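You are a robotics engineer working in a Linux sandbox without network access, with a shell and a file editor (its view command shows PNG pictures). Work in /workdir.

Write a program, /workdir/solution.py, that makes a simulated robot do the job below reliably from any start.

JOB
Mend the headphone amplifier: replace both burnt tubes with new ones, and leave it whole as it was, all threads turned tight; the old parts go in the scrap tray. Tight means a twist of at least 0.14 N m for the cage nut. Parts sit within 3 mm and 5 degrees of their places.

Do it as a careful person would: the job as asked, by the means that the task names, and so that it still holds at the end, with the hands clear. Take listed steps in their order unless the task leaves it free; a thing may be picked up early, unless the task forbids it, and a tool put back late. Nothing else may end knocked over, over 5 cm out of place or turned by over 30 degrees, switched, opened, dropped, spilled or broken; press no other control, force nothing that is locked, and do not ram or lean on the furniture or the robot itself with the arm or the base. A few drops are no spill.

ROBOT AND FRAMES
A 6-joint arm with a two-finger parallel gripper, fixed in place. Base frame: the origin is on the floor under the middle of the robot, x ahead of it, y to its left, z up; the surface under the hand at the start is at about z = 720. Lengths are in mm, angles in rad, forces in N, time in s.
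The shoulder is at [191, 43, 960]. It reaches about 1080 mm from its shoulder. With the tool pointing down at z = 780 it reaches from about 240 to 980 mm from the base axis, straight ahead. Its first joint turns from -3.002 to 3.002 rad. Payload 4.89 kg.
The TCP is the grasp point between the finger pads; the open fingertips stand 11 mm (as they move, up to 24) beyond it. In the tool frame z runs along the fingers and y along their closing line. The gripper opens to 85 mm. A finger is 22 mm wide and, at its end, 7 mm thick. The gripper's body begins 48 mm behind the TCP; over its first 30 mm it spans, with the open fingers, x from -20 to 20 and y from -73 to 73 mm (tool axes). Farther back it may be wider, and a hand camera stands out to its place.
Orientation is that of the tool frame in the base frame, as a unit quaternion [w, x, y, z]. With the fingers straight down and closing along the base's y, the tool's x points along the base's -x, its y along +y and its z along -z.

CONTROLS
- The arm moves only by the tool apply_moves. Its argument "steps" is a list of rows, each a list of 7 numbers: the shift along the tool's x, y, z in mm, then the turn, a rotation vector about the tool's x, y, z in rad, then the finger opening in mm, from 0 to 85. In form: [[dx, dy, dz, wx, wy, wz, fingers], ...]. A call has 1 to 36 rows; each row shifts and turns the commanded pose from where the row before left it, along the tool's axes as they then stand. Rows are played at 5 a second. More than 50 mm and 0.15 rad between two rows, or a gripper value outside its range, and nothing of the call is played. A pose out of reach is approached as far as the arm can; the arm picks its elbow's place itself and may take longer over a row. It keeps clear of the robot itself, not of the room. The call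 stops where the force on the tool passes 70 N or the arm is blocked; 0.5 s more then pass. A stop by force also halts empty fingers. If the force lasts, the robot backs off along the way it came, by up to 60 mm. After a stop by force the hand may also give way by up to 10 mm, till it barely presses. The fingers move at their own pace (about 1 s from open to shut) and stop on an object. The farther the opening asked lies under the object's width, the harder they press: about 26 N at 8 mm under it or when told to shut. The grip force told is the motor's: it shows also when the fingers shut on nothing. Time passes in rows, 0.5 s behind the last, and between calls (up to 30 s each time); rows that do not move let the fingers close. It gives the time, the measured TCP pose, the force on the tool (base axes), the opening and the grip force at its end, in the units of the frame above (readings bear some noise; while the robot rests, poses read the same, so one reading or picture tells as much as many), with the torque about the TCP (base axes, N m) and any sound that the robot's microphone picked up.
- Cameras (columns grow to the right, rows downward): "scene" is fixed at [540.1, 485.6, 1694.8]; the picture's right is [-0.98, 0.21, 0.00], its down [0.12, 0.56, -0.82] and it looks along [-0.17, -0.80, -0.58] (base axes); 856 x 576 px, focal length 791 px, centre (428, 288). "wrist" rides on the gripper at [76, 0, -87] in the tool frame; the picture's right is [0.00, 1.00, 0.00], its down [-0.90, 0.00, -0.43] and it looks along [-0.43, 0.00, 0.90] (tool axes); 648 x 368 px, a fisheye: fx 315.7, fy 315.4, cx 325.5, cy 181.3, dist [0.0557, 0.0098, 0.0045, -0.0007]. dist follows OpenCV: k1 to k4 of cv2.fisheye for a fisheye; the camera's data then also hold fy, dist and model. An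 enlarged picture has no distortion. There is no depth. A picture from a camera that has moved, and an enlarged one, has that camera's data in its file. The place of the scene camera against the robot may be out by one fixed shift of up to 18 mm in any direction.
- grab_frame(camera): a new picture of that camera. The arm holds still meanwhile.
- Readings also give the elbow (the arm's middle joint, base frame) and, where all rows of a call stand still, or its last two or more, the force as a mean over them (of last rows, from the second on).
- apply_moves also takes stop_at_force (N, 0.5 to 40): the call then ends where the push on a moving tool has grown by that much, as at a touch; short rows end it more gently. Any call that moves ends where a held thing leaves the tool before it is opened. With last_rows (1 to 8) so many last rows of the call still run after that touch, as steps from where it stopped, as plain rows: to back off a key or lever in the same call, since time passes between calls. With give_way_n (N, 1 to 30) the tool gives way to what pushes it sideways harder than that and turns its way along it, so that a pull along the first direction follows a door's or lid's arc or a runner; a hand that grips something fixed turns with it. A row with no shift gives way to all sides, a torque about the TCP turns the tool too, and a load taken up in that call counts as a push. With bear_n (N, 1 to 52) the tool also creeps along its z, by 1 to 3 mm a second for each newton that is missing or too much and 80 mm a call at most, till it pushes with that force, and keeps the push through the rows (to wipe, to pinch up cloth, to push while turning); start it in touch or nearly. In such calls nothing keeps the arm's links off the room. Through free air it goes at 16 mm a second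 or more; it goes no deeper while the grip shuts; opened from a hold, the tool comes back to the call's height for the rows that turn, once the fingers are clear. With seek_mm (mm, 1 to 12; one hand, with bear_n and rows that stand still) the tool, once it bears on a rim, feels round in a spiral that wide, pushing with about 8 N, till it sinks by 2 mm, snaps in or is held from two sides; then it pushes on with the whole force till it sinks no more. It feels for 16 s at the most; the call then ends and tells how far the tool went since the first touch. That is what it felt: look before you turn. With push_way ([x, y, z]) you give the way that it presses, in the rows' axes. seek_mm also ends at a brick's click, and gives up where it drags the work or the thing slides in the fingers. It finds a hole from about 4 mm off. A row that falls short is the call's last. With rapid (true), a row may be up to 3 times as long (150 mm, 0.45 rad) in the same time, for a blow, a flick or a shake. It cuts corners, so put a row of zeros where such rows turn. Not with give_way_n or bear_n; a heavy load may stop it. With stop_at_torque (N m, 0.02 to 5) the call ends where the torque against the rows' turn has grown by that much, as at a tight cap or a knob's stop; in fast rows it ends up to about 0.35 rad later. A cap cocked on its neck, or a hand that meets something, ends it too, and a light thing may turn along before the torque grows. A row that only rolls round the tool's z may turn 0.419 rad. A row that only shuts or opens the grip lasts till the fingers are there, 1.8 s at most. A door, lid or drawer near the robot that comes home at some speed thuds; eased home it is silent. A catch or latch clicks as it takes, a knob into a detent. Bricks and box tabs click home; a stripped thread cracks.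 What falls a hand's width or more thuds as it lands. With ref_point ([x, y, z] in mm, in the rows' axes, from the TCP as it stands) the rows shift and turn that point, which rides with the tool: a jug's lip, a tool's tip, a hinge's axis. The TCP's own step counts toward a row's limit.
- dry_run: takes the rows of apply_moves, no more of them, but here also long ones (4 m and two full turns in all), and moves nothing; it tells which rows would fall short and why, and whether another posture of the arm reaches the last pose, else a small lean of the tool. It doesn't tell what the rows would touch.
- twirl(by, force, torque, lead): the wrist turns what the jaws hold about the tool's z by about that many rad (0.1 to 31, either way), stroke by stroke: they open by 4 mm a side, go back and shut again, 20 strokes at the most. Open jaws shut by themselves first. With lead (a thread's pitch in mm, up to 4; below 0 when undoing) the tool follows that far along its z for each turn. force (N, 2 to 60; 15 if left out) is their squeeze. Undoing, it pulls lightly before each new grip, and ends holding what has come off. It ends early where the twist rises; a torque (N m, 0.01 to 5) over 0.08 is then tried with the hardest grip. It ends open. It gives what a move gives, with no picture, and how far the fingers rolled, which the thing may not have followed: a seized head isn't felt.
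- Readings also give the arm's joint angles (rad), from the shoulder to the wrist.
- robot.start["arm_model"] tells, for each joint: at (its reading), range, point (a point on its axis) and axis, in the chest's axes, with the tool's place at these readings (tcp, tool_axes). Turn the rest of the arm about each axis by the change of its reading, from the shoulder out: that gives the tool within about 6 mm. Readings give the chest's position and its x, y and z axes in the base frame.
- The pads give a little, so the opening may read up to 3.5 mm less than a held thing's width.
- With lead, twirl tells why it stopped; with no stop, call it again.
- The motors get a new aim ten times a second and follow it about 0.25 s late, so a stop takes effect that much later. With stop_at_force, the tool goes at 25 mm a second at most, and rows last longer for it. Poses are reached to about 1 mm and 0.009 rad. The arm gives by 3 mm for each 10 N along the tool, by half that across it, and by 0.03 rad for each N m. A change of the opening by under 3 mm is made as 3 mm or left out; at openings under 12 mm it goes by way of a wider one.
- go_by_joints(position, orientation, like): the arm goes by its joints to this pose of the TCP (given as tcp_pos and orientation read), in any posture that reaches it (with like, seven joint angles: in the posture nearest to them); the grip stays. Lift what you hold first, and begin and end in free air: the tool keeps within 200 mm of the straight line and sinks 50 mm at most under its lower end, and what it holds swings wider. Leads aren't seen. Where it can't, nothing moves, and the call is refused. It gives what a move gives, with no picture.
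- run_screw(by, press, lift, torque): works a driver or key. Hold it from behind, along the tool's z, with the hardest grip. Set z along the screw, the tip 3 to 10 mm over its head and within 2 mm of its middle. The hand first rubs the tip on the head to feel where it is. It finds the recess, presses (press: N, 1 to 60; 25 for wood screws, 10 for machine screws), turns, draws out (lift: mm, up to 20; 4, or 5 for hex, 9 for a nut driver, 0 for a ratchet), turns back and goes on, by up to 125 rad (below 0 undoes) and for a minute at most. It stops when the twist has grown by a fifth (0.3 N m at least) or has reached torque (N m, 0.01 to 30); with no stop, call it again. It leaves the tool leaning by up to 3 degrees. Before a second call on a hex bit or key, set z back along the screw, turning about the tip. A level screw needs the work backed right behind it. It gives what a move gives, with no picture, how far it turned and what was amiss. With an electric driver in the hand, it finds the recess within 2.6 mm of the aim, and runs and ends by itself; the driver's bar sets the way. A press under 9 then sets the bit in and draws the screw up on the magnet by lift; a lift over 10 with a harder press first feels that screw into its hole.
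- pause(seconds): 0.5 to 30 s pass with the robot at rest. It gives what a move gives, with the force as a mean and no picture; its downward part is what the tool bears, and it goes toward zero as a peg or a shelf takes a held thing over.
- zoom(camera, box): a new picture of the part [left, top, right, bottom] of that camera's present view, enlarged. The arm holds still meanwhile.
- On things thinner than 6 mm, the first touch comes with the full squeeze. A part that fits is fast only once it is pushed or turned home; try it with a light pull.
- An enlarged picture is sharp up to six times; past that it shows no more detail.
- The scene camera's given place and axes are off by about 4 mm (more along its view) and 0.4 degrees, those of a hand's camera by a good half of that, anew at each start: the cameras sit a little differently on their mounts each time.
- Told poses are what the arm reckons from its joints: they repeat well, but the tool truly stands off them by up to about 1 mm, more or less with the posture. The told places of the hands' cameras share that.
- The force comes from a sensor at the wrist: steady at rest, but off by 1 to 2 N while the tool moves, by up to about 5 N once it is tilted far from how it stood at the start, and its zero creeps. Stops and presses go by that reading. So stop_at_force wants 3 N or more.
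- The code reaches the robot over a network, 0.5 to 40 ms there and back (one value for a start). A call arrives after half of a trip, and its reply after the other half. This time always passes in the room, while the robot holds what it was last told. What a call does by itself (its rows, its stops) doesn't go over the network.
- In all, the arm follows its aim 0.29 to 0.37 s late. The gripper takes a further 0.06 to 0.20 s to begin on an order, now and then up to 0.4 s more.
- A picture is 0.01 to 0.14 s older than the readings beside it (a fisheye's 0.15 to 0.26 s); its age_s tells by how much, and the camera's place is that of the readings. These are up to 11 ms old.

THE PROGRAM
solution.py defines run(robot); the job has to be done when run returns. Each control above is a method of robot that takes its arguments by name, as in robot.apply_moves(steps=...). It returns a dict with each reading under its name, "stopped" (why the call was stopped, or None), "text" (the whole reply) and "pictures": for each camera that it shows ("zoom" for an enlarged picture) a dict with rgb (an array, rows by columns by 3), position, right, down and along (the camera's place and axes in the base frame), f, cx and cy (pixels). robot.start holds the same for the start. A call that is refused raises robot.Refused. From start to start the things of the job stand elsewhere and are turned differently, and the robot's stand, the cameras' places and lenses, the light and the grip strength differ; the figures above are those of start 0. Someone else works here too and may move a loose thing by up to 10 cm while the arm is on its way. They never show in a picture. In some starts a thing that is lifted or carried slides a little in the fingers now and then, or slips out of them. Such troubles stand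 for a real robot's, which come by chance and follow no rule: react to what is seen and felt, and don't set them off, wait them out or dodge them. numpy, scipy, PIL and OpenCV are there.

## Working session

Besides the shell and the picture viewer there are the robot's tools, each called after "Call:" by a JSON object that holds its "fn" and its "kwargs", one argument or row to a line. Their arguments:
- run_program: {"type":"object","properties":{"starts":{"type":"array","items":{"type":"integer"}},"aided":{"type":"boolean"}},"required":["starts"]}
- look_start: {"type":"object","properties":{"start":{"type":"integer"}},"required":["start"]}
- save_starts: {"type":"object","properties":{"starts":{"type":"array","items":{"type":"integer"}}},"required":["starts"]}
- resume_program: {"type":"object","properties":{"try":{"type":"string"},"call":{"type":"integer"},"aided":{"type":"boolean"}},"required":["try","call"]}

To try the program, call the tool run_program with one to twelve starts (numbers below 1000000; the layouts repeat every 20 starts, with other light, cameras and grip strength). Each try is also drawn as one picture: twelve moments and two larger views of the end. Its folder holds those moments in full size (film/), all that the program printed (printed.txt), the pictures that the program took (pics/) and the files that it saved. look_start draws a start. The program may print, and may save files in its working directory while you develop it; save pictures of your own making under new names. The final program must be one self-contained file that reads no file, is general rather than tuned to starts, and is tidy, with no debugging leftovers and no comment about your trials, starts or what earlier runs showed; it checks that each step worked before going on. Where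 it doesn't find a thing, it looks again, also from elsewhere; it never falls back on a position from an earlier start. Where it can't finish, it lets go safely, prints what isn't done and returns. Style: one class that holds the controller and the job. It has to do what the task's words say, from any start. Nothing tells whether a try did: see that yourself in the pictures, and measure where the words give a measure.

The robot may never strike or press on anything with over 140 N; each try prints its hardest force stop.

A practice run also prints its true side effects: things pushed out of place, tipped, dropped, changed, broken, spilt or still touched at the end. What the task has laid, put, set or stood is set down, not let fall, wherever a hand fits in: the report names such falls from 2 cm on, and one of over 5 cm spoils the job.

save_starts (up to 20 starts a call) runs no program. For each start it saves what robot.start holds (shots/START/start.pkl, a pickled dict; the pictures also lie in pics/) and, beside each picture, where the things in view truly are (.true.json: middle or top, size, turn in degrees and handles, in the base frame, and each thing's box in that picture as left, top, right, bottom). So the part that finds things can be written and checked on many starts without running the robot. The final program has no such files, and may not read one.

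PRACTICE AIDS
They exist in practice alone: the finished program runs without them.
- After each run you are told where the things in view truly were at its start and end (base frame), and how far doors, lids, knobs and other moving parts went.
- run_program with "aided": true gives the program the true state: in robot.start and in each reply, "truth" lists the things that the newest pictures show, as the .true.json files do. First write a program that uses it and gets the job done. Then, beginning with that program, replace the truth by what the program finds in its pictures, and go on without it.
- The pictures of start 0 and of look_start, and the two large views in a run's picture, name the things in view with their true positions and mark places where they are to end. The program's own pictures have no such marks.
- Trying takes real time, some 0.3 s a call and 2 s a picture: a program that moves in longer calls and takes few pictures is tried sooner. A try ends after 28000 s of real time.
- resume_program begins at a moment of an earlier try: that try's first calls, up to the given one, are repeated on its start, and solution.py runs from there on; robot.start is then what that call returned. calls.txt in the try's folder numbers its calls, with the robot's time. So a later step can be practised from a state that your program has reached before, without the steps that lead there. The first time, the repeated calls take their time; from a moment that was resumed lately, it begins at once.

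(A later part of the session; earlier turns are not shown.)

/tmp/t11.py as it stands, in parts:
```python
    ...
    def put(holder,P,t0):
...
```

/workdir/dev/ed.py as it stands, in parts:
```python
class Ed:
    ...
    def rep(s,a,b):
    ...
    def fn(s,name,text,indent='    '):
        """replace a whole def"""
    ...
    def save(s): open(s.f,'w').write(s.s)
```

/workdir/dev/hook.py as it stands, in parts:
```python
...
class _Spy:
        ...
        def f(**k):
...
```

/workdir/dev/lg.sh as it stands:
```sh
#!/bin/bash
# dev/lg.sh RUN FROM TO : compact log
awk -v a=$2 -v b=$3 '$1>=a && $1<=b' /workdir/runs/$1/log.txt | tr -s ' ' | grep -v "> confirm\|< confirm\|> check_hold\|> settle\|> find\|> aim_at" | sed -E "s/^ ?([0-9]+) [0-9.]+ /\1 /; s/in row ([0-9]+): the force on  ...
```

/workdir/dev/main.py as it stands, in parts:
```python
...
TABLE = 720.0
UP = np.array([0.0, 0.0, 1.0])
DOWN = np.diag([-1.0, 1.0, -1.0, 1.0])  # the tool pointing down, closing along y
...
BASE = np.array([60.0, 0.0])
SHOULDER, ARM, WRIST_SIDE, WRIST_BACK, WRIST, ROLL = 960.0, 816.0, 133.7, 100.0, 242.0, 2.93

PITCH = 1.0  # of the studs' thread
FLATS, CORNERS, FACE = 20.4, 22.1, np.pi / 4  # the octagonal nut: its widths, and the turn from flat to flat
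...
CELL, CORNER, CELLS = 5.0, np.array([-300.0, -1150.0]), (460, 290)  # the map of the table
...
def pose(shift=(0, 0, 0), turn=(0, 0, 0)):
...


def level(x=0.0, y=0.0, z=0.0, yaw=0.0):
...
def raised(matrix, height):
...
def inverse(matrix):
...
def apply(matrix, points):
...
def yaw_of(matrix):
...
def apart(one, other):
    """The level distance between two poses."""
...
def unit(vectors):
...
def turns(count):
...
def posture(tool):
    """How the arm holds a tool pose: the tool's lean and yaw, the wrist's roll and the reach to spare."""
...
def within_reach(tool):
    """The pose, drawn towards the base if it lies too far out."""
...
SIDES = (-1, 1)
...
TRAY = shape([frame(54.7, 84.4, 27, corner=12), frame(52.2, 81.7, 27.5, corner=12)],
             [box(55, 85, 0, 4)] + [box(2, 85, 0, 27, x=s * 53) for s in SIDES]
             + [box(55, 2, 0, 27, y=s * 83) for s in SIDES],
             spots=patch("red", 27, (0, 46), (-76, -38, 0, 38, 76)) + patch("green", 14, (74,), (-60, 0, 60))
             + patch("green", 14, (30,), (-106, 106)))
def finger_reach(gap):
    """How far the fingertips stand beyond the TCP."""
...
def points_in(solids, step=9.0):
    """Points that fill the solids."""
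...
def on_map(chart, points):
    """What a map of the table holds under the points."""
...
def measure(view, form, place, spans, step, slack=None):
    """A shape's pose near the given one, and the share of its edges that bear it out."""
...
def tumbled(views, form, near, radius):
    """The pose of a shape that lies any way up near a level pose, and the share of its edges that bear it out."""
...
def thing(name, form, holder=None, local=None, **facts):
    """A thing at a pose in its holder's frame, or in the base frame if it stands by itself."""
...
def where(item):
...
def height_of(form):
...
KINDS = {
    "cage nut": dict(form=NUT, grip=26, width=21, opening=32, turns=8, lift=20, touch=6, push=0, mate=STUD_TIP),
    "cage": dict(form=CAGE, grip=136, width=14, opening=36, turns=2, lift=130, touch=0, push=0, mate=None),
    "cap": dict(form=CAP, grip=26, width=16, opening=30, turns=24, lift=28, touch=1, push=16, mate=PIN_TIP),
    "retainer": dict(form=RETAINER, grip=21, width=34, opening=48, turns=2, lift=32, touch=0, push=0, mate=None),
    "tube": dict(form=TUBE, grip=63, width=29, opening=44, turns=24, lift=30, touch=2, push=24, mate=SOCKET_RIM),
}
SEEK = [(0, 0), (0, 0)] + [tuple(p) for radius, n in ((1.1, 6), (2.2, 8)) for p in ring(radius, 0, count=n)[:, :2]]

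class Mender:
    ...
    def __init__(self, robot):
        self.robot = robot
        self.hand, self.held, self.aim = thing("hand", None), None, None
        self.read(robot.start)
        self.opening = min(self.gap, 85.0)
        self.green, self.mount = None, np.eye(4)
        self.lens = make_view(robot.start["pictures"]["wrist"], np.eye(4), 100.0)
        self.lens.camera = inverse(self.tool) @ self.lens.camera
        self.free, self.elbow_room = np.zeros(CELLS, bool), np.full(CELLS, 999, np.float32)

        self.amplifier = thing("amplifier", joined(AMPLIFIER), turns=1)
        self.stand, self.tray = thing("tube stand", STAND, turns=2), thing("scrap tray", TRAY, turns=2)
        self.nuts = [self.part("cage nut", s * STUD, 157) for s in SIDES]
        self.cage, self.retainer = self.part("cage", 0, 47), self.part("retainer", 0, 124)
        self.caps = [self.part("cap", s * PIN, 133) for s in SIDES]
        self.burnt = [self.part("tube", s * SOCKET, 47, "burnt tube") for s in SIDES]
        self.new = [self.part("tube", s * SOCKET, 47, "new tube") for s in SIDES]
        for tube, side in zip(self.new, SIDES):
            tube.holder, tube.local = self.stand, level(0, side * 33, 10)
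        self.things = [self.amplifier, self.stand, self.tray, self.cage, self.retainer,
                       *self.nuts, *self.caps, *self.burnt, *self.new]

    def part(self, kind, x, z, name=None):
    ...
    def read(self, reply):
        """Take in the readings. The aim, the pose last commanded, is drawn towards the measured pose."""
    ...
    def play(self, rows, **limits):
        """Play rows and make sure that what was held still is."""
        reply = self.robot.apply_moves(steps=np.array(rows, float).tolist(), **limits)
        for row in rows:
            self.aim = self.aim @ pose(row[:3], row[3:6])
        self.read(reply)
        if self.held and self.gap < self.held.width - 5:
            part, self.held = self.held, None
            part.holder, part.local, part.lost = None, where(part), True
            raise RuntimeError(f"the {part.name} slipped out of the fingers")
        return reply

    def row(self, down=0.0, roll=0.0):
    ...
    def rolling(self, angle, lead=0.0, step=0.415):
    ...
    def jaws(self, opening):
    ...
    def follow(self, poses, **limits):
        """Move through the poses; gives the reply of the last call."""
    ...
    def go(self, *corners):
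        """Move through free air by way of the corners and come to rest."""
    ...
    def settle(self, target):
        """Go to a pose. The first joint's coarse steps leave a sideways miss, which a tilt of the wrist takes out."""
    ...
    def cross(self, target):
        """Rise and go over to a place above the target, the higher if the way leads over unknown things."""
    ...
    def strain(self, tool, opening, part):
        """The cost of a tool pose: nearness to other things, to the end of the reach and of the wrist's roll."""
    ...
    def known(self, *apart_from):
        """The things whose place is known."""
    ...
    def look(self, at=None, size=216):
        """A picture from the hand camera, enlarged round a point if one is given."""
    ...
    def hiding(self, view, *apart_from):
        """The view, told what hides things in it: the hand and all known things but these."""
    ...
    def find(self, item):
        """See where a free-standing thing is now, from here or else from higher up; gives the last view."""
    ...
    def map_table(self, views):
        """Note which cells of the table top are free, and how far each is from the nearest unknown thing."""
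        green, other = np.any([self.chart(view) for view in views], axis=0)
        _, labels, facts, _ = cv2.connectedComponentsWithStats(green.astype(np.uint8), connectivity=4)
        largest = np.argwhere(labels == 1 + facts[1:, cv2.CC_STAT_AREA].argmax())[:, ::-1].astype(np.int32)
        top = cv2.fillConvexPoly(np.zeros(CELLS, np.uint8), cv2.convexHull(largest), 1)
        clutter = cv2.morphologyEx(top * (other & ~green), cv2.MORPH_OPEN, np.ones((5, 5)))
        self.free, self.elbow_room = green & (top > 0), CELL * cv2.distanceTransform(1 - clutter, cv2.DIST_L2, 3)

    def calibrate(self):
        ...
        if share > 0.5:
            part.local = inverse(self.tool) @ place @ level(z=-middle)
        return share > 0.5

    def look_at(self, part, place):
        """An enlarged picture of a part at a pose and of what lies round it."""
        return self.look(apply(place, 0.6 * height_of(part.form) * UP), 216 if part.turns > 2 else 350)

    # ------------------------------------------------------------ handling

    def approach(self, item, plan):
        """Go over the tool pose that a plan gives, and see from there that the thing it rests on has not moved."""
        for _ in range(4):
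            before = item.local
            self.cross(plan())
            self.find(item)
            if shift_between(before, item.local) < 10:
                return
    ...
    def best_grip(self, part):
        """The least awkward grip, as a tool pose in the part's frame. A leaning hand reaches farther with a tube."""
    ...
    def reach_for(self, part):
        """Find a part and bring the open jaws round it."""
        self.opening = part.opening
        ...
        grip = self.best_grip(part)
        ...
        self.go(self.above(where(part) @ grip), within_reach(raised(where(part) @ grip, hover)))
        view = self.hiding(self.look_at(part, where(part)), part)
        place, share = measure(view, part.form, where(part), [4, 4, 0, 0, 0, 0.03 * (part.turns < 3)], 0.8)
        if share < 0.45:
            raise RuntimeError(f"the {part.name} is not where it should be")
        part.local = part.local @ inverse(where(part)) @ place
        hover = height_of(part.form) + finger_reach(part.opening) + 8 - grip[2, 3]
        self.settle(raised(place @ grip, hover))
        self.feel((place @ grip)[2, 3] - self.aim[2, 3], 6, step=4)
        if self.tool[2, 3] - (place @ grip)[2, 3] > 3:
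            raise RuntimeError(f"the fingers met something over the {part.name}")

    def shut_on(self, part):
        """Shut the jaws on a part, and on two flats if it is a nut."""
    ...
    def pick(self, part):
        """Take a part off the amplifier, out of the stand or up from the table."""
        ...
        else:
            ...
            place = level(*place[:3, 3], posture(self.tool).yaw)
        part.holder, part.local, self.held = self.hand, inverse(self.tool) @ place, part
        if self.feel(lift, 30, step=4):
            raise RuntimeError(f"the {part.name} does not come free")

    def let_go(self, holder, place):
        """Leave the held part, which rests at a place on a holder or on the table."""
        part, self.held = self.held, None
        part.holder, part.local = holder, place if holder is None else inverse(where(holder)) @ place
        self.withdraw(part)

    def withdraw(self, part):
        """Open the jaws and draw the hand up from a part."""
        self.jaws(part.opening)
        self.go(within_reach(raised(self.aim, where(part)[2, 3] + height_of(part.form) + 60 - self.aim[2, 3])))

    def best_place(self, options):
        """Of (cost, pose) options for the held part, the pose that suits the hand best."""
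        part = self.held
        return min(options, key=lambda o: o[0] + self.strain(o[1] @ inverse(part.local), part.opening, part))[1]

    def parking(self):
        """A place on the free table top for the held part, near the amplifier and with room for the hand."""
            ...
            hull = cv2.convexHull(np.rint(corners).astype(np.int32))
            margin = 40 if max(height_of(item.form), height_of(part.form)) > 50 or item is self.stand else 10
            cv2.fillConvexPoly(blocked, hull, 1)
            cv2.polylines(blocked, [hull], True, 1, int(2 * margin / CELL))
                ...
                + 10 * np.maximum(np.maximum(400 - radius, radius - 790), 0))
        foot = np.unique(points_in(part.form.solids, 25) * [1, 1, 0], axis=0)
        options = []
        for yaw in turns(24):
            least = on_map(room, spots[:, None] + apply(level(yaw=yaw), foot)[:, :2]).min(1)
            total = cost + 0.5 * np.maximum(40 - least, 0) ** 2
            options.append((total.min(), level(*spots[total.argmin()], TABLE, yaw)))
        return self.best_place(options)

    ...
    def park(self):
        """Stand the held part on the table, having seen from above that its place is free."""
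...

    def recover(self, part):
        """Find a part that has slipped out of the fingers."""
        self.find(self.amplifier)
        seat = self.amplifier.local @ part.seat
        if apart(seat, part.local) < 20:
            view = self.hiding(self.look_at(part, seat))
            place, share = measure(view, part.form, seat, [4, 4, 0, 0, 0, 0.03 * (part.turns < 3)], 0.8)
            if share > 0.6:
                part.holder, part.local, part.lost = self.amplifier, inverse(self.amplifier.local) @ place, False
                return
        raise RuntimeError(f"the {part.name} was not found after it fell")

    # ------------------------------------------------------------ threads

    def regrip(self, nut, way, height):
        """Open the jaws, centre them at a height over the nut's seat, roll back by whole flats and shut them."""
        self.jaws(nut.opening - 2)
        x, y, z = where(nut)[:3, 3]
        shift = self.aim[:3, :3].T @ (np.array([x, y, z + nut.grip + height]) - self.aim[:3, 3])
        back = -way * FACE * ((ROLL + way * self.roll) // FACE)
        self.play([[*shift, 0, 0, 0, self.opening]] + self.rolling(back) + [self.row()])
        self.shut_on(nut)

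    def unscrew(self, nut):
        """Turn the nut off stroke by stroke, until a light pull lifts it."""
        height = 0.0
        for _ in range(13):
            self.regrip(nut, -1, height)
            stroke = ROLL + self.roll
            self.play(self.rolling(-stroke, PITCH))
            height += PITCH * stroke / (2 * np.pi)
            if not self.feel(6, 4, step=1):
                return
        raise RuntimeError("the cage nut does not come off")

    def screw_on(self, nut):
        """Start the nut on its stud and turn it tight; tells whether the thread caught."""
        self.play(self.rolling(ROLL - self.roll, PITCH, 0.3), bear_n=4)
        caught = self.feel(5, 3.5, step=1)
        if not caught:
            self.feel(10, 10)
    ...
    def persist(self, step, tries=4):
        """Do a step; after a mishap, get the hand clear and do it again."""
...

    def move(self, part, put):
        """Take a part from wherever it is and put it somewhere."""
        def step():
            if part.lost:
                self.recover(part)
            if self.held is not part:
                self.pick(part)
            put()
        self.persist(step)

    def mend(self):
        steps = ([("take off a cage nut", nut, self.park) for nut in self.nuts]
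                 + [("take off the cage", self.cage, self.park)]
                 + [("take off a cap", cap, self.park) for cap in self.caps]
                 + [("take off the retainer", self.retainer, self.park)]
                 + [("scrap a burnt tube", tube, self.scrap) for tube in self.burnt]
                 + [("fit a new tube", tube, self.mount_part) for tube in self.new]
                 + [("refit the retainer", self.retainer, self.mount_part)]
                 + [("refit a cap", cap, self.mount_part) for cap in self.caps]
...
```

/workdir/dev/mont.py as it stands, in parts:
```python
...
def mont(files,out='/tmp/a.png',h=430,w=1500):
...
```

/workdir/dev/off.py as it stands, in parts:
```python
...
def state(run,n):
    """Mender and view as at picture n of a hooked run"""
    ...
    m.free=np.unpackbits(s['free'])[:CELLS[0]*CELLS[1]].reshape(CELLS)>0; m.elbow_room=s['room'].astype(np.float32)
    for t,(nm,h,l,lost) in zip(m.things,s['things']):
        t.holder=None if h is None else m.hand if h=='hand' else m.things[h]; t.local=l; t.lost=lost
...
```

```bash
cd /workdir && cat /tmp/t11.py; ls /tmp/*.py; dev/lg.sh 010_start21 405 460 90
```

```text
import sys; sys.path.insert(0,'/workdir/dev')
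from off import *
ims=[]
for run in sys.argv[1:]:
    m=Mender(Fake()); views=[old(m,run,t) for t in ['arc0','arc1','arc2','over']]; m.roll=0
    m.search(m.amplifier,views,m.tool[:2,3],520)
    for it in (m.tray,m.stand): m.search(it,views,m.amplifier.local[:2,3],650)
    t0=time.time()
    m.map_table(views); m.clutter=m.elbow_room==0
    print(run,'chart',time.time()-t0)
    im=np.zeros((*CELLS,3),np.uint8); im[m.free]=(0,120,0); im[m.clutter]=(0,200,200)
    im=cv2.resize(im,None,fx=3,fy=3,interpolation=0)
    def dr(T,solids,c):
        for s in solids: cv2.polylines(im,[cv2.convexHull(np.rint((apply(T,points_in([s],100))[:,:2]-CORNER)/CELL*3).astype(np.int32))],True,c,1)
    for it in (m.amplifier,m.tray,m.stand): dr(where(it),it.form.solids,(255,255,255))
    def take(p):
        t0=time.time(); g=m.best_grip(p); T=where(p)@g; a=posture(T); c=m.strain(T,p.opening,p); m.roll=a.roll
        place=where(p)@level(yaw=yaw_of(g) if p.turns>2 else 0); p.holder,p.local,m.held=m.hand,inverse(T)@place,p; m.hand.local=m.aim=T
        print(' ',p.name,'grip c%.0f roll%.2f lean%.2f spare%.0f t%.1f'%(c,a.roll,np.linalg.norm(a.lean),a.spare,time.time()-t0),end=' | ')
    def put(holder,P,t0):
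        p=m.held; T=P@inverse(p.local); a=posture(T); c=m.strain(T,p.opening,p); m.roll=a.roll
        print('put c%.0f roll%.2f lean%.2f spare%.0f t%.1f'%(c,a.roll,np.linalg.norm(a.lean),a.spare,time.time()-t0),P[:2,3])
        m.held=None; p.holder=holder; p.local=P if holder is None else inverse(where(holder))@P; m.hand.local=m.aim=T
        if holder is not m.amplifier: dr(P,p.form.solids,(255,128,255)); dr(T,gripper(p.opening)[:1],(255,128,0))
    for p in m.nuts+[m.cage]+m.caps+[m.retainer]:
        take(p); t0=time.time(); put(None,m.parking(),t0)
    for p in m.burnt:
        take(p); t0=time.time()
        options = [(abs(abs(y) - 35) + abs(x) + 3000 * any(apart(level(x, y), other.local) < 45 for other in m.family(m.tray)[1:]), m.tray.local @ level(x, y, 4, yaw)) for x in (-18, 0, 18) for y in (-50, -35, 0, 35, 50) for yaw in turns(12)]
        put(m.tray,m.best_place(options),t0)
    for p in m.new+[m.retainer]+m.caps+[m.cage]+m.nuts:
        take(p); t0=time.time()
        put(m.amplifier,m.best_place([(0,m.amplifier.local@p.seat@level(yaw=y)) for y in turns(1 if p is m.cage else p.turns)]),t0)
    ims.append(cv2.rotate(im[200:1150,250:870],cv2.ROTATE_90_COUNTERCLOCKWISE))
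mont(ims,h=500,w=1560)
/tmp/t1.py
/tmp/t10.py
/tmp/t11.py
/tmp/t12.py
/tmp/t13.py
/tmp/t14.py
/tmp/t2.py
/tmp/t20.py
/tmp/t3.py
/tmp/t4.py
/tmp/t5.py
/tmp/t6.py
/tmp/t7.py
/tmp/t8.py
/tmp/t9.py
/tmp/v1.py
405 . 4 {f: 30} [449.9,601.0,761.1] F [0.2,0.1,-0.9] Tz -0.04 g 20.4 
405 > mount_part
406 . 18 [452.2,338.4,942.8] F [0.1,0.6,-0.2] Tz -0.02 g 20.4 
407 fit v407 n524 q0.72 (369.9 400.3 720.0 y-38.8 t0.0) d [-2.68 0.06 0. ] [-0. -0. -1.75] col 0.87
408 . 4 [447.6,337.8,939.5] F [0.0,0.4,-0.1] Tz -0.01 g 20.4 
409 fit v409 n59 q0.92 (446.8 338.5 924.0 y-173.6 t0.2) d [ 0.64 -1.53 -1. ] [-0.08 0.12 0. ] col 0.58
409 < check_hold True
409 hold (-0.8 -0.8 27.5 y-0.0 t0.2)
409 T cage nut [448.0,338.0,920.0] -16.0 0 [913.0,928.0] est (446.8 338.4 912.0 y-173.6 t0.2)
409 fit v409 n150 q0.61 (370.1 401.2 720.0 y-38.8 t0.0) d [-0.39 0.8 -0. ] [-0. 0. 0.03] col 0.88
409 fit v409 n24 q1.00 (370.6 400.8 720.0 y-38.8 t0.0) d [0.65 0.03 0. ] [-0. 0. 0.] 
410 . 4 [448.7,338.0,927.5] F [-0.1,-0.2,0.1] Tz 0.01 g 20.4 
410 < miss [ 0.15 -0.08 -1. ]
410 > lower_onto cage nut (99.0 -0.0 157.0 y-135.0 t0.0)
411 . 14 {f: 4} [448.3,338.1,909.8] F [-0.5,0.1,0.4] Tz -0.02 g 20.4 STOP12 
411 > screw_on cage nut
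412 . 20 {'bear_n': 4} [448.3,338.0,908.5] F [-0.2,-0.3,3.7] Tz 0.0 g 20.4 
413 . 5 {f: 3.5} [448.3,338.0,908.5] F [0.6,0.3,-0.4] Tz -0.02 g 20.4 STOP5h 
413 > tighten cage nut
414 . 1 [448.3,338.0,908.5] F [0.3,-0.4,-0.2] Tz -0.02 g 30.0 
415 . 16 [448.1,339.0,908.4] F [0.4,-0.1,-0.1] Tz -0.03 g 30.0 
416 . 1 [447.9,338.1,908.2] F [-0.3,-3.2,0.2] Tz -0.04 g 20.4 
417 . 14 {'stop_at_torque': 0.08} [448.1,337.9,907.4] F [0.0,-2.8,3.0] Tz -0.01 g 20.4 
418 . 1 [448.1,337.8,907.5] F [0.3,0.0,0.2] Tz -0.01 g 30.0 
419 . 16 [447.8,340.1,906.2] F [0.0,-0.2,0.2] Tz -0.03 g 30.0 
420 . 1 [447.6,338.2,906.4] F [-0.7,-5.5,0.6] Tz -0.02 g 20.4 
421 . 14 {'stop_at_torque': 0.08} [447.6,337.7,905.5] F [0.1,-5.7,-0.3] Tz 0.0 g 20.4 
422 . 1 [447.7,337.6,905.5] F [-0.2,0.1,-0.6] Tz -0.01 g 30.0 
423 . 16 [448.1,340.7,905.3] F [-0.3,-0.6,-0.2] Tz -0.02 g 30.0 
424 . 1 [447.8,338.2,905.5] F [0.0,-6.2,0.5] Tz -0.01 g 20.0 
425 . 14 {'stop_at_torque': 0.08} [448.0,337.6,904.7] F [0.4,-8.6,0.7] Tz 0.0 g 20.0 
426 . 1 [448.1,337.5,904.7] F [0.2,0.1,0.2] Tz -0.01 g 30.0 
427 . 16 [447.9,341.7,904.8] F [-0.1,0.1,-0.2] Tz -0.01 g 30.0 
428 . 1 [447.4,338.4,905.1] F [-1.7,-10.0,1.9] Tz -0.04 g 20.0 
429 . 14 {'stop_at_torque': 0.08} [447.6,337.5,904.0] F [-0.1,-12.1,1.4] Tz 0.0 g 20.4 
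430 . 1 [447.7,337.4,903.9] F [0.0,-0.4,0.0] Tz 0.0 g 30.0 
431 . 16 [447.4,342.3,904.4] F [-0.1,-0.1,-0.1] Tz -0.01 g 30.0 
432 . 1 [447.0,338.5,904.8] F [-1.3,-11.6,1.9] Tz -0.03 g 22.0 
433 . 1 [447.0,338.4,904.8] F [0.3,-0.1,-0.2] Tz -0.02 g 32.5 
434 . 3 [447.6,342.3,904.3] F [0.2,-0.4,0.0] Tz -0.01 g 32.5 
435 . 1 [447.2,339.1,904.7] F [-2.0,-9.3,1.2] Tz -0.01 g 20.4 
436 . 13 {'stop_at_torque': 0.08} [447.2,337.2,903.7] F [-3.1,-14.8,4.5] Tz -0.01 g 20.0 
437 . 1 [447.3,337.1,903.6] F [0.0,0.0,0.1] Tz -0.02 g 30.0 
438 . 16 [448.4,342.8,902.6] F [-0.4,-0.9,-0.8] Tz -0.02 g 30.4 
439 . 1 [449.1,338.4,903.1] F [0.6,-17.0,2.3] Tz -0.01 g 20.4 
440 MOVED headphone amplifier [393.0,425.0,802.0] [392.0,427.0,802.0] -38.0
440 . 14 {'stop_at_torque': 0.08} [448.8,338.4,902.0] F [-0.4,-16.0,3.4] Tz -0.01 g 20.4 
441 . 1 [448.9,338.2,902.0] F [-0.4,0.3,0.1] Tz -0.03 g 30.0 
442 . 16 [447.2,342.8,902.0] F [-0.4,-1.7,-0.7] Tz -0.04 g 30.4 
443 . 1 [446.7,338.9,902.7] F [-2.6,-14.2,2.8] Tz -0.03 g 21.6 
444 . 1 [446.8,338.7,902.7] F [0.4,0.1,0.0] Tz -0.01 g 32.5 
445 . 3 [447.4,343.3,902.8] F [0.1,-0.5,-0.3] Tz -0.02 g 32.5 
446 . 1 [446.2,339.5,903.0] F [-3.4,-12.3,4.4] Tz -0.04 g 21.6 
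447 . 1 [446.2,339.4,903.0] F [-0.1,0.1,0.3] Tz -0.02 g 32.5 
448 . 4 [447.1,343.8,902.2] F [0.3,-0.3,0.0] Tz -0.01 g 32.5 
449 . 1 [444.8,342.1,902.0] F [-6.6,-5.2,1.4] Tz -0.06 g 20.4 
450 . 12 {'stop_at_torque': 0.08} [449.2,343.9,902.0] F [0.4,0.4,-0.3] Tz -0.04 g 20.4 in row 4: the torque grew by the amount ask
451 . 3 [449.5,343.8,901.9] F [3.8,0.4,0.2] Tz 0.01 g 20.4 
452 . 3 [449.6,343.8,902.0] F [3.1,0.8,0.8] Tz 0.02 g 20.4 
453 . 3 [449.9,343.7,902.0] F [4.4,-0.9,0.0] Tz -0.01 g 20.4 
454 . 3 [450.5,343.6,901.9] F [3.9,0.1,-0.1] Tz 0.04 g 20.4 
455 . 10 {'stop_at_torque': 0.08} [451.9,341.4,901.9] F [-0.3,-3.3,0.3] Tz -0.05 g 20.0 in row 4: the torque grew by the amount as
456 . 3 [452.1,341.3,901.9] F [-2.4,-3.9,0.4] Tz 0.11 g 20.0 
457 . 3 [452.3,341.0,901.9] F [0.7,-3.2,0.4] Tz 0.16 g 20.0 
458 . 3 [452.3,340.6,901.8] F [0.9,-3.8,0.4] Tz 0.14 g 20.0 
459 . 3 [452.5,340.3,901.8] F [1.3,-4.5,0.5] Tz 0.13 g 20.4 
460 . 3 [452.7,340.1,901.7] F [2.0,-7.1,0.2] Tz 0.14 g 20.4 
```

```bash
cd /workdir && python3 - <<'E'
import sys; sys.path.insert(0,'dev')
from ed import Ed
e=Ed()
e.rep('''SEEK = [(0, 0), (0, 0)]''','''# Grips for a part that lies askew: where the fingertips go, how wide the part is there, and the hand's leans.
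KINDS["cage"]["holds"] = [(level(z=111.5), 14, (0,)), (level(z=120.5, yaw=np.pi / 2), 48, (-LEAN, 0, LEAN))]
KINDS["retainer"]["holds"] = (
    [(level(x, 0, 1.5), 34, (-0.5, -0.25, 0, 0.25, 0.5)) for x in (-70, -52, -26, 0, 26, 52, 70)]
    + [(pose((x, s * 7, 4), (-s * np.pi / 2, 0, 0)), 8, (-0.4, 0, 0.4)) for x in (-70, -52, 0, 52, 70) for s in SIDES])
SEEK = [(0, 0), (0, 0)]''')
e.rep('''PITCH = 1.0  #''','''LEAN, PLAY = 0.75, 14.0  # the hand's lean for standing a part up; how much wider than a part the jaws open

PITCH = 1.0  #''')
e.rep('''        self.opening = min(self.gap, 85.0)
''','''        self.opening = self.grasp = min(self.gap, 85.0)
''')
e.rep("if self.held and self.gap < self.held.width - 5:","if self.held and self.gap < self.grasp - 4.5:")
e.fn('feel','''
    def feel(self, rise, force, step=2.0, way=UP):
        """Move straight up or down until the force has grown by so much; gives the reply if it did."""
        count = max(1, int(np.ceil(abs(rise) / step)))
        poses = [pose(way * rise * (i + 1) / count) @ self.aim for i in range(count)]
        reply = self.follow(poses, stop_at_force=force)
        return reply if reply["stopped"] else None
''')
e.rep('''    # ------------------------------------------------------------ handling
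''','''    def inspect(self, part):
        """From just above, see that a part is where it is thought to be, and note its exact place."""
        view = self.hiding(self.look_at(part, where(part)), part)
        place, share = measure(view, part.form, where(part), [4, 4, 0, 0, 0, 0.03 * (part.turns < 3)], 0.8)
        if share < 0.45:
            raise RuntimeError(f"the {part.name} is not where it should be")
        part.local = part.local @ inverse(where(part)) @ place

    def locate(self, part):
        """Look from four sides at where a part was lost, and see how it lies."""
        x, y = part.local[:2, 3]
        views = []
        for roll in np.array([2.3, 0.8, -0.8, -2.3]) * (np.sign(self.roll) or 1):
            yaw = posture(level(x, y, 1060) @ DOWN).bearing - roll
            self.cross(level(x, y, 1060, yaw) @ level(-60) @ DOWN)
            views.append(self.look(np.array([x, y, TABLE + 60]), 340))
            views[-1].bodies = views[-1].hand + [(TRAY.solids, self.tray.local, 2)]
        for radius in (90, 220):
            place, share = tumbled(views, part.form, part.local, radius)
            if share > 0.45:
                return place
        raise RuntimeError(f"the {part.name} was not found after it fell")

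    # ------------------------------------------------------------ handling
''')
e.rep('''        view = self.hiding(self.look_at(part, where(part)), part)
        place, share = measure(view, part.form, where(part), [4, 4, 0, 0, 0, 0.03 * (part.turns < 3)], 0.8)
        if share < 0.45:
            raise RuntimeError(f"the {part.name} is not where it should be")
        part.local = part.local @ inverse(where(part)) @ place
        hover = height_of(part.form) + finger_reach(part.opening) + 8 - grip[2, 3]
        self.settle(raised(place @ grip, hover))
        self.feel((place @ grip)[2, 3] - self.aim[2, 3], 6, step=4)
        if self.tool[2, 3] - (place @ grip)[2, 3] > 3:
''','''        self.inspect(part)
        target = where(part) @ grip
        self.settle(raised(target, height_of(part.form) + finger_reach(part.opening) + 8 - grip[2, 3]))
        self.feel(target[2, 3] - self.aim[2, 3], 6, step=4)
        if self.tool[2, 3] - target[2, 3] > 3:
''')
e.rep('''        part.holder, part.local, self.held = self.hand, inverse(self.tool) @ place, part
        if self.feel(lift, 30, step=4):
            raise RuntimeError(f"the {part.name} does not come free")
''','''        self.take_up(part, place, lift)

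    def take_up(self, part, place, lift):
        """Lift the part that the jaws have shut on at a place."""
        part.holder, part.local, part.lost = self.hand, inverse(self.tool) @ place, False
        self.held, self.grasp = part, self.gap
        if self.feel(lift, 30, step=4):
            raise RuntimeError(f"the {part.name} does not come free")
''')
e.fn('let_go','''
    def let_go(self, holder, place):
        """Leave the held part, which rests at a place on a holder or on the table, and draw the hand back."""
        part, self.held = self.held, None
        part.holder, part.local = holder, place if holder is None else inverse(where(holder)) @ place
        self.withdraw(part)
''')
e.fn('withdraw','''
    def withdraw(self, part):
        """Open the jaws and draw the hand back from a part."""
        self.jaws(self.gap + PLAY)
        back = where(part)[2, 3] + height_of(part.form) + 58 - self.aim[2, 3]
        self.go(within_reach(self.aim @ level(z=-back)))
''')
e.rep("self.strain(o[1] @ inverse(part.local), part.opening, part))[1]","self.strain(o[1] @ inverse(part.local), self.gap + PLAY, part))[1]")
e.rep('''        foot = np.unique(points_in(part.form.solids, 25) * [1, 1, 0], axis=0)
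        options = []
        for yaw in turns(24):
            least = on_map(room, spots[:, None] + apply(level(yaw=yaw), foot)[:, :2]).min(1)
            total = cost + 0.5 * np.maximum(40 - least, 0) ** 2
            options.append((total.min(), level(*spots[total.argmin()], TABLE, yaw)))
''','''        lean = posture(inverse(part.local)).lean
        rest = pose(turn=-unit(lean) * max(np.linalg.norm(lean) - LEAN - 0.05, 0))
        points = apply(rest, points_in(part.form.solids, 25))
        foot, rest = np.unique(points * [1, 1, 0], axis=0), raised(rest, -points[:, 2].min())
        options = []
        for yaw in turns(24):
            least = on_map(room, spots[:, None] + apply(level(yaw=yaw), foot)[:, :2]).min(1)
            total = cost + 0.5 * np.maximum(40 - least, 0) ** 2 + 3 * np.maximum(90 - least, 0) * (part.turns < 3)
            options.append((total.min(), level(*spots[total.argmin()], TABLE, yaw) @ rest))
''')
e.rep('''            margin = 40 if max(height_of(item.form), height_of(part.form)) > 50 or item is self.stand else 10
''','''            margin = 70 if item is self.cage else 10 if item.turns > 2 and part.turns > 2 else 30
''')
e.fn('recover','''
    def recover(self, part):
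        """Find a lost part; if it lies askew, on something or hemmed in, set it on the open table and look again."""
        if part.turns > 2:
            part.local = level(*part.local[:2, 3], TABLE)
            self.find(part)
        else:
            for _ in range(3):
                part.local = self.locate(part)
                corners = apply(part.local, points_in(part.form.solids[:1], 300))[::2]
                if np.abs(corners[:, 2] - TABLE).max() < 3:
                    part.local = level(*part.local[:2, 3], TABLE, yaw_of(part.local))
                    if self.strain(part.local @ self.best_grip(part), part.opening, part) < 700:
                        break
                self.rescue(part)
            else:
                raise RuntimeError(f"the {part.name} could not be set straight")
        part.lost = False

    def best_hold(self, part):
        """The least awkward grip on a part that lies askew: a tool pose in its frame, and the width to grip."""
        options = []
        for (tips, width, leans), yaw in itertools.product(part.holds, turns(2)):
            for lean in leans:
                grip = tips @ level(yaw=yaw) @ pose(turn=(0, lean, 0)) @ level(z=finger_reach(width)) @ DOWN
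                tool = part.local @ grip
                cost = sum(self.strain(tool @ level(z=-back), width + PLAY, part) for back in (0, 25))
                cost += 1e4 * max(np.linalg.norm(posture(tool).lean) - LEAN - 0.15, 0)
                options.append((cost + 150 * np.linalg.norm(posture(grip).lean), grip, width))
        return min(options, key=lambda option: option[0])[1:]

    def rescue(self, part):
        """Take a part however it lies and set it on the table, as nearly the right way up as the hand can lean."""
        grip, width = self.best_hold(part)
        target, self.opening = part.local @ grip, width + PLAY
        self.cross(target @ level(z=-70))
        self.go(target @ level(z=-70))
        self.feel(-70, 6, step=4, way=-target[:3, 2])
        if np.linalg.norm(self.tool[:3, 3] - target[:3, 3]) > 6:
            raise RuntimeError(f"the fingers met something over the {part.name}")
        self.jaws(0)
        if abs(self.gap - width) > 3:
            raise RuntimeError(f"the jaws did not shut on the {part.name}")
        self.take_up(part, part.local, 100)
        self.park()
        part.lost = True
''')
e.fn('regrip','''
    def regrip(self, nut, way, height):
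        """Open the jaws, roll back by whole flats, centre them at a height over the nut's seat and shut them."""
        self.jaws(nut.opening - 2)
        self.play(self.rolling(-way * FACE * ((ROLL + way * self.roll) // FACE)) + [self.row()])
        miss = apply(inverse(self.tool), where(nut)[:3, 3] + (nut.grip + height) * UP)
        if np.linalg.norm(miss) > 0.9:
            self.play([[*miss, 0, 0, 0, self.opening]])
        self.shut_on(nut)
''')
e.fn('move','''
    def move(self, part, put):
        """Take a part from wherever it is, put it somewhere and see that it is there."""
        def step():
            try:
                if part.lost:
                    self.recover(part)
                if self.held is not part:
                    self.pick(part)
                put()
                if part.holder is not self.tray:
                    self.inspect(part)
            except RuntimeError:
                if part.turns < 3 and self.held is not part:
                    part.holder, part.local, part.lost = None, where(part), True
                raise
        self.persist(step, 5)
''')
e.save()
E
grep -n "withdraw" dev/main.py; python3 -m py_compile dev/main.py; sed -i 's/    def take(p):/    def take(p):\n        m.gap=p.width/' /tmp/t11.py; python3 /tmp/t11.py 008_start1 008_start10 008_start12 008_start13 008_start14 008_start15 008_start5 008_start6 008_start8 008_start9 2>&1 | grep -E "cage grip|retainer|Error|line" | awk 'NR%4==1||NR%4==2' | cut -c1-150
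```

```text
994:        self.withdraw(part)
996:    def withdraw(self, part):
1219:        self.withdraw(nut)
  File "/tmp/t11.py", line 5, in <module>
  File "/workdir/dev/off.py", line 11, in old
```

```bash
cd /workdir && cat > /tmp/t21.py <<'E'
import sys; sys.path.insert(0,'/workdir/dev')
from off import *
import os
ims=[]
for run in sys.argv[1:]:
    fs=sorted(glob.glob(f'/workdir/runs/{run}/v*.pkl')); n=[int(f[-8:-4]) for f in fs]; n=[k for k in n if k>=17][0]
    m,v=state(run,n); m.roll=0
    im=np.zeros((*CELLS,3),np.uint8); im[m.free]=(0,120,0); im[m.elbow_room==0]=(0,200,200)
    im=cv2.resize(im,None,fx=3,fy=3,interpolation=0)
    def dr(T,solids,c):
        for s in solids: cv2.polylines(im,[cv2.convexHull(np.rint((apply(T,points_in([s],100))[:,:2]-CORNER)/CELL*3).astype(np.int32))],True,c,2)
    for it in (m.amplifier,m.tray,m.stand): dr(where(it),it.form.solids,(255,255,255))
    out=[]
    for p in m.nuts+[m.cage]+m.caps+[m.retainer]:
        m.gap=p.width; g=m.best_grip(p); T=where(p)@g; m.roll=posture(T).roll
        place=where(p)@level(yaw=yaw_of(g) if p.turns>2 else 0); p.holder,p.local,m.held=m.hand,inverse(T)@place,p; m.hand.local=m.aim=T
        P=m.parking(); T=P@inverse(p.local); a=posture(T); c=m.strain(T,p.opening,p); m.roll=a.roll
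        out.append('c%.0f d%.0f'%(c,apart(P,m.amplifier.local)))
        m.held=None; p.holder=None; p.local=P; m.hand.local=m.aim=T; dr(P,p.form.solids,(255,128,255))
    print(run,out)
    ims.append(cv2.rotate(im[50:1330,0:800],cv2.ROTATE_90_COUNTERCLOCKWISE))
mont(ims,h=320,w=1560)
E
python3 /tmp/t21.py 009_start0 009_start2 009_start13 010_start10 010_start15 010_start21 010_start23 010_start24 010_start25 010_start26 010_start27 010_start37
```

```text
009_start0 ['c42 d196', 'c41 d206', 'c4 d269', 'c75 d209', 'c54 d216', 'c137 d450']
009_start2 ['c41 d153', 'c42 d164', 'c9 d243', 'c47 d184', 'c46 d213', 'c134 d275']
009_start13 ['c41 d201', 'c41 d207', 'c0 d310', 'c47 d189', 'c46 d212', 'c430 d424']
010_start10 ['c42 d153', 'c41 d168', 'c11 d226', 'c48 d182', 'c46 d215', 'c131 d371']
010_start15 ['c43 d154', 'c41 d176', 'c2 d315', 'c48 d138', 'c49 d184', 'c146 d331']
010_start21 ['c41 d198', 'c41 d207', 'c8 d280', 'c55 d210', 'c53 d203', 'c160 d448']
010_start23 ['c41 d167', 'c42 d169', 'c4 d443', 'c46 d194', 'c46 d220', 'c135 d349']
010_start24 ['c41 d199', 'c41 d208', 'c10 d284', 'c47 d253', 'c45 d259', 'c139 d456']
010_start25 ['c41 d153', 'c42 d171', 'c15 d295', 'c46 d139', 'c46 d177', 'c144 d238']
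010_start26 ['c42 d172', 'c41 d196', 'c7 d255', 'c46 d182', 'c46 d214', 'c131 d290']
010_start27 ['c41 d229', 'c41 d237', 'c12 d557', 'c46 d212', 'c51 d213', 'c145 d365']
010_start37 ['c42 d229', 'c42 d233', 'c6 d294', 'c50 d212', 'c45 d194', 'c148 d525']
```

View /tmp/a.png

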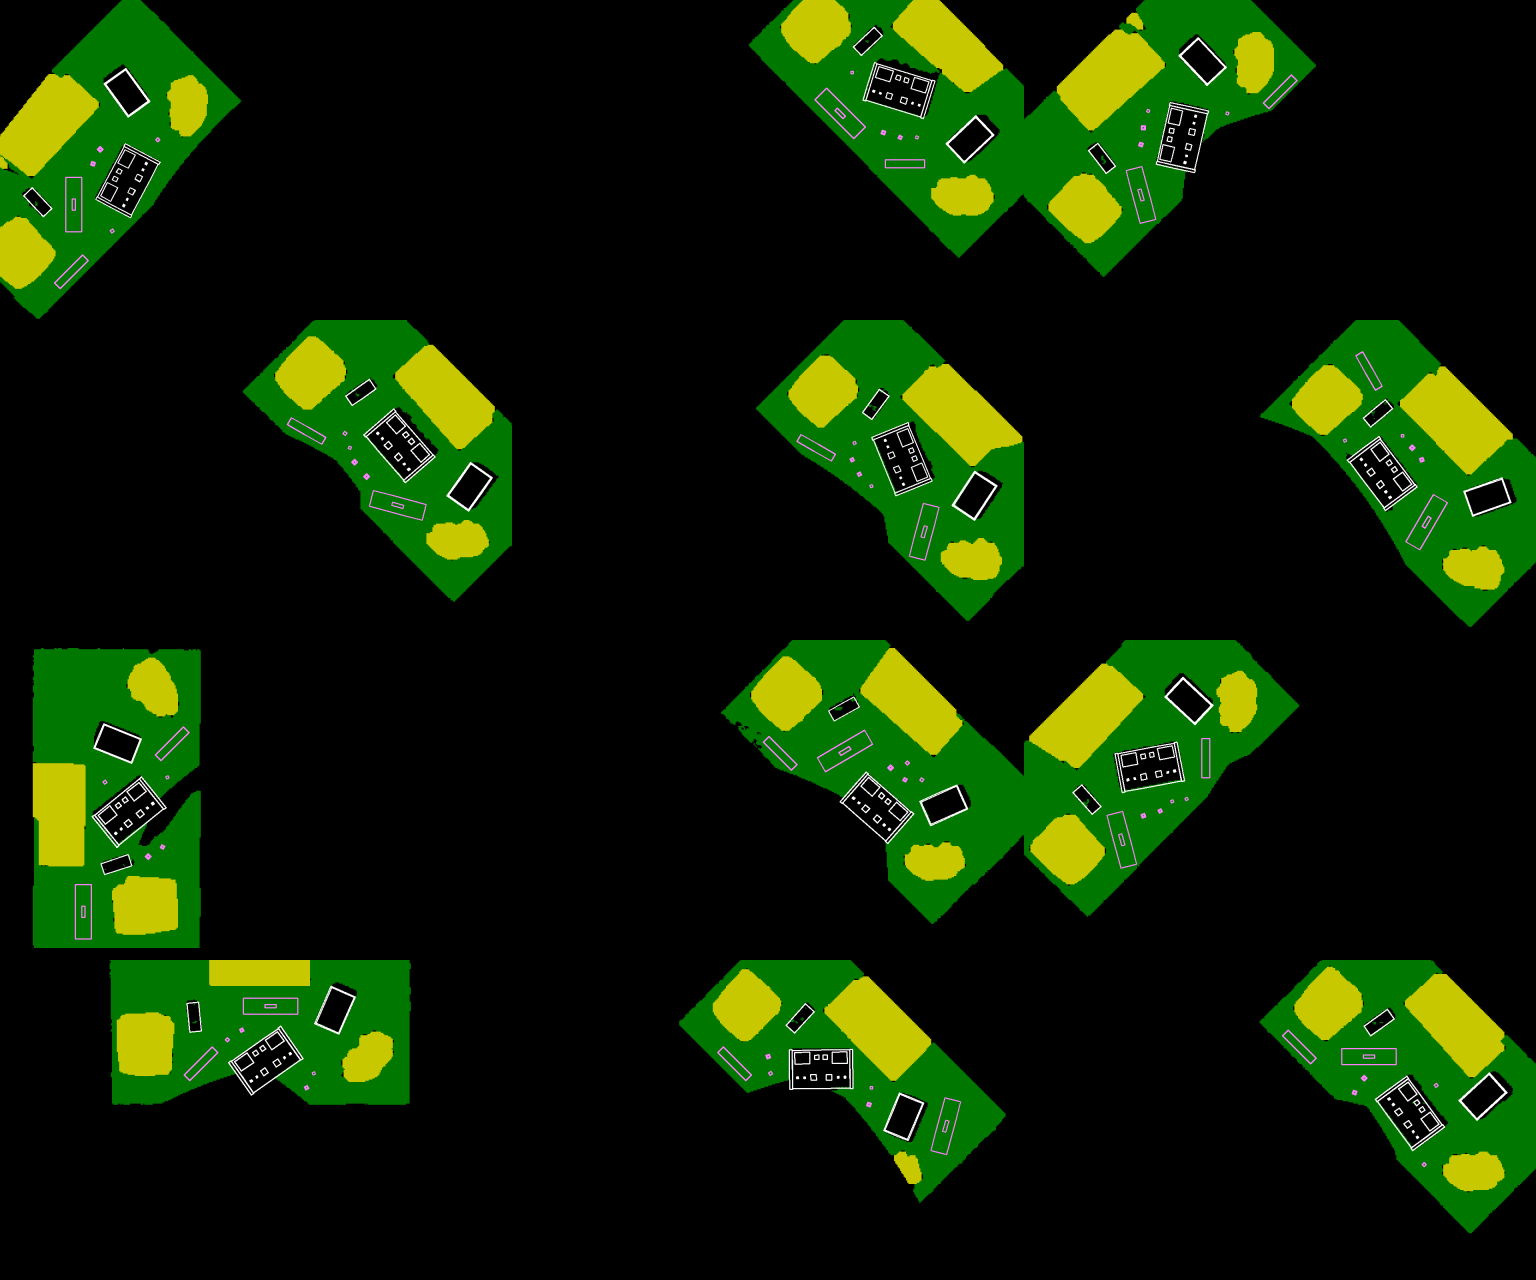

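```bash
cd /workdir && python3 - <<'E'
import sys; sys.path.insert(0,'dev')
from ed import Ed
e=Ed()
e.fn('parking','''
    def berths(self, part, rest, others):
        """For each way round, the best place on the free table top for a part, with its cost."""
        blocked = (~self.free | (self.elbow_room < 30)).astype(np.uint8)
        for item, place in others:
            corners = (apply(place, points_in(item.form.solids, 100))[:, :2] - CORNER) / CELL
            hull = cv2.convexHull(np.rint(corners).astype(np.int32))
            margin = 60 if item is self.cage else 10 if item.turns > 2 and part.turns > 2 else 30
            cv2.fillConvexPoly(blocked, hull, 1)
            cv2.polylines(blocked, [hull], True, 1, int(2 * margin / CELL))
        room = CELL * cv2.distanceTransform(1 - blocked, cv2.DIST_L2, 3)
        spots = CORNER + 2 * CELL * np.argwhere(room[::2, ::2] > 10)[:, ::-1]
        radius, large = np.linalg.norm(spots - BASE, axis=1), part.turns < 3
        cost = (np.linalg.norm(spots - self.amplifier.local[:2, 3], axis=1) / 4
                + 10 * np.maximum(np.maximum(400 - radius, radius - 790), 0)
                + 5 * np.maximum(60 + 70 * large - on_map(self.inland, spots), 0))
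        points = apply(rest, points_in(part.form.solids, 25))
        foot, rest = np.unique(points * [1, 1, 0], axis=0), raised(rest, -points[:, 2].min())
        options = []
        for yaw in turns(24):
            least = on_map(room, spots[:, None] + apply(level(yaw=yaw), foot)[:, :2]).min(1)
            total = cost + 0.5 * np.maximum(35 - least, 0) ** 2 + 2 * large * np.maximum(80 - least, 0)
            options.append((total.min(), level(*spots[total.argmin()], TABLE, yaw) @ rest))
        return options

    def parking(self):
        """A place on the table for the held part that leaves room for the hand and for the larger parts to come."""
        part = self.held
        others = [(item, where(item)) for item in self.known(part)]
        for larger in itertools.takewhile(lambda item: item is not part, (self.cage, self.retainer)):
            if larger.holder is self.amplifier:
                others.append((larger, min(self.berths(larger, np.eye(4), others), key=lambda option: option[0])[1]))
        lean = posture(inverse(part.local)).lean
        rest = pose(turn=-unit(lean) * max(np.linalg.norm(lean) - LEAN - 0.05, 0))
        return self.best_place(self.berths(part, rest, others))
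''')
e.rep('''        self.free, self.elbow_room = np.zeros(CELLS, bool), np.full(CELLS, 999, np.float32)
''','''        self.free, self.inland, self.elbow_room = np.zeros(CELLS, bool), np.zeros(CELLS), np.full(CELLS, 999.0)
''')
e.rep('''"""Note which cells of the table top are free, and how far each is from the nearest unknown thing."""''','''"""Note which cells of the table top are free, and how far each is from the edge and from unknown things."""''')
e.rep('''        self.free, self.elbow_room = green & (top > 0), CELL * cv2.distanceTransform(1 - clutter, cv2.DIST_L2, 3)
''','''        self.free = green & (top > 0)
        self.inland, self.elbow_room = (CELL * cv2.distanceTransform(a, cv2.DIST_L2, 3) for a in (top, 1 - clutter))
''')
e.save()
s=open('dev/off.py').read()
s=s.replace("    for t,(nm,h,l,lost)","    m.inland=CELL*cv2.distanceTransform(cv2.fillConvexPoly(np.zeros(CELLS,np.uint8),cv2.convexHull(np.argwhere(m.free)[:,::-1].astype(np.int32)),1),cv2.DIST_L2,3)\n    for t,(nm,h,l,lost)")
open('dev/off.py','w').write(s)
E
sed -i "s/out.append('c%.0f d%.0f'%(c,apart(P,m.amplifier.local)))/out.append('c%.0f in%.0f'%(c,on_map(m.inland,P[:3,3])))/; s/mont(ims,h=320,w=1560)/mont(ims,h=240,w=1560)/" /tmp/t21.py; time python3 /tmp/t21.py 009_start0 009_start2 009_start13 010_start10 010_start15 010_start21 010_start23 010_start24 010_start25 010_start26 010_start27 010_start37
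```

```text
009_start0 ['c49 in199', 'c46 in331', 'c0 in306', 'c75 in110', 'c65 in62', 'c148 in135']
009_start2 ['c41 in101', 'c42 in60', 'c0 in135', 'c45 in121', 'c50 in279', 'c135 in142']
009_start13 ['c42 in121', 'c47 in183', 'c0 in285', 'c53 in320', 'c61 in315', 'c143 in87']
010_start10 ['c42 in130', 'c44 in137', 'c17 in144', 'c47 in240', 'c55 in212', 'c130 in130']
010_start15 ['c41 in103', 'c44 in96', 'c2 in142', 'c46 in75', 'c55 in103', 'c132 in164']
010_start21 ['c57 in313', 'c70 in260', 'c8 in185', 'c72 in183', 'c85 in231', 'c156 in320']
010_start23 ['c41 in162', 'c42 in210', 'c4 in148', 'c46 in310', 'c55 in162', 'c144 in143']
010_start24 ['c42 in66', 'c62 in66', 'c10 in251', 'c93 in272', 'c60 in128', 'c129 in335']
010_start25 ['c41 in340', 'c42 in73', 'c2 in135', 'c51 in60', 'c47 in66', 'c141 in135']
010_start26 ['c41 in81', 'c45 in138', 'c2 in334', 'c58 in329', 'c46 in196', 'c162 in158']
010_start27 ['c41 in224', 'c51 in294', 'c12 in149', 'c48 in301', 'c45 in66', 'c134 in128']
010_start37 ['c48 in60', 'c42 in258', 'c13 in203', 'c104 in107', 'c48 in66', 'c129 in333']
real	0m10.191s
user	0m10.279s
sys	0m0.088s
```

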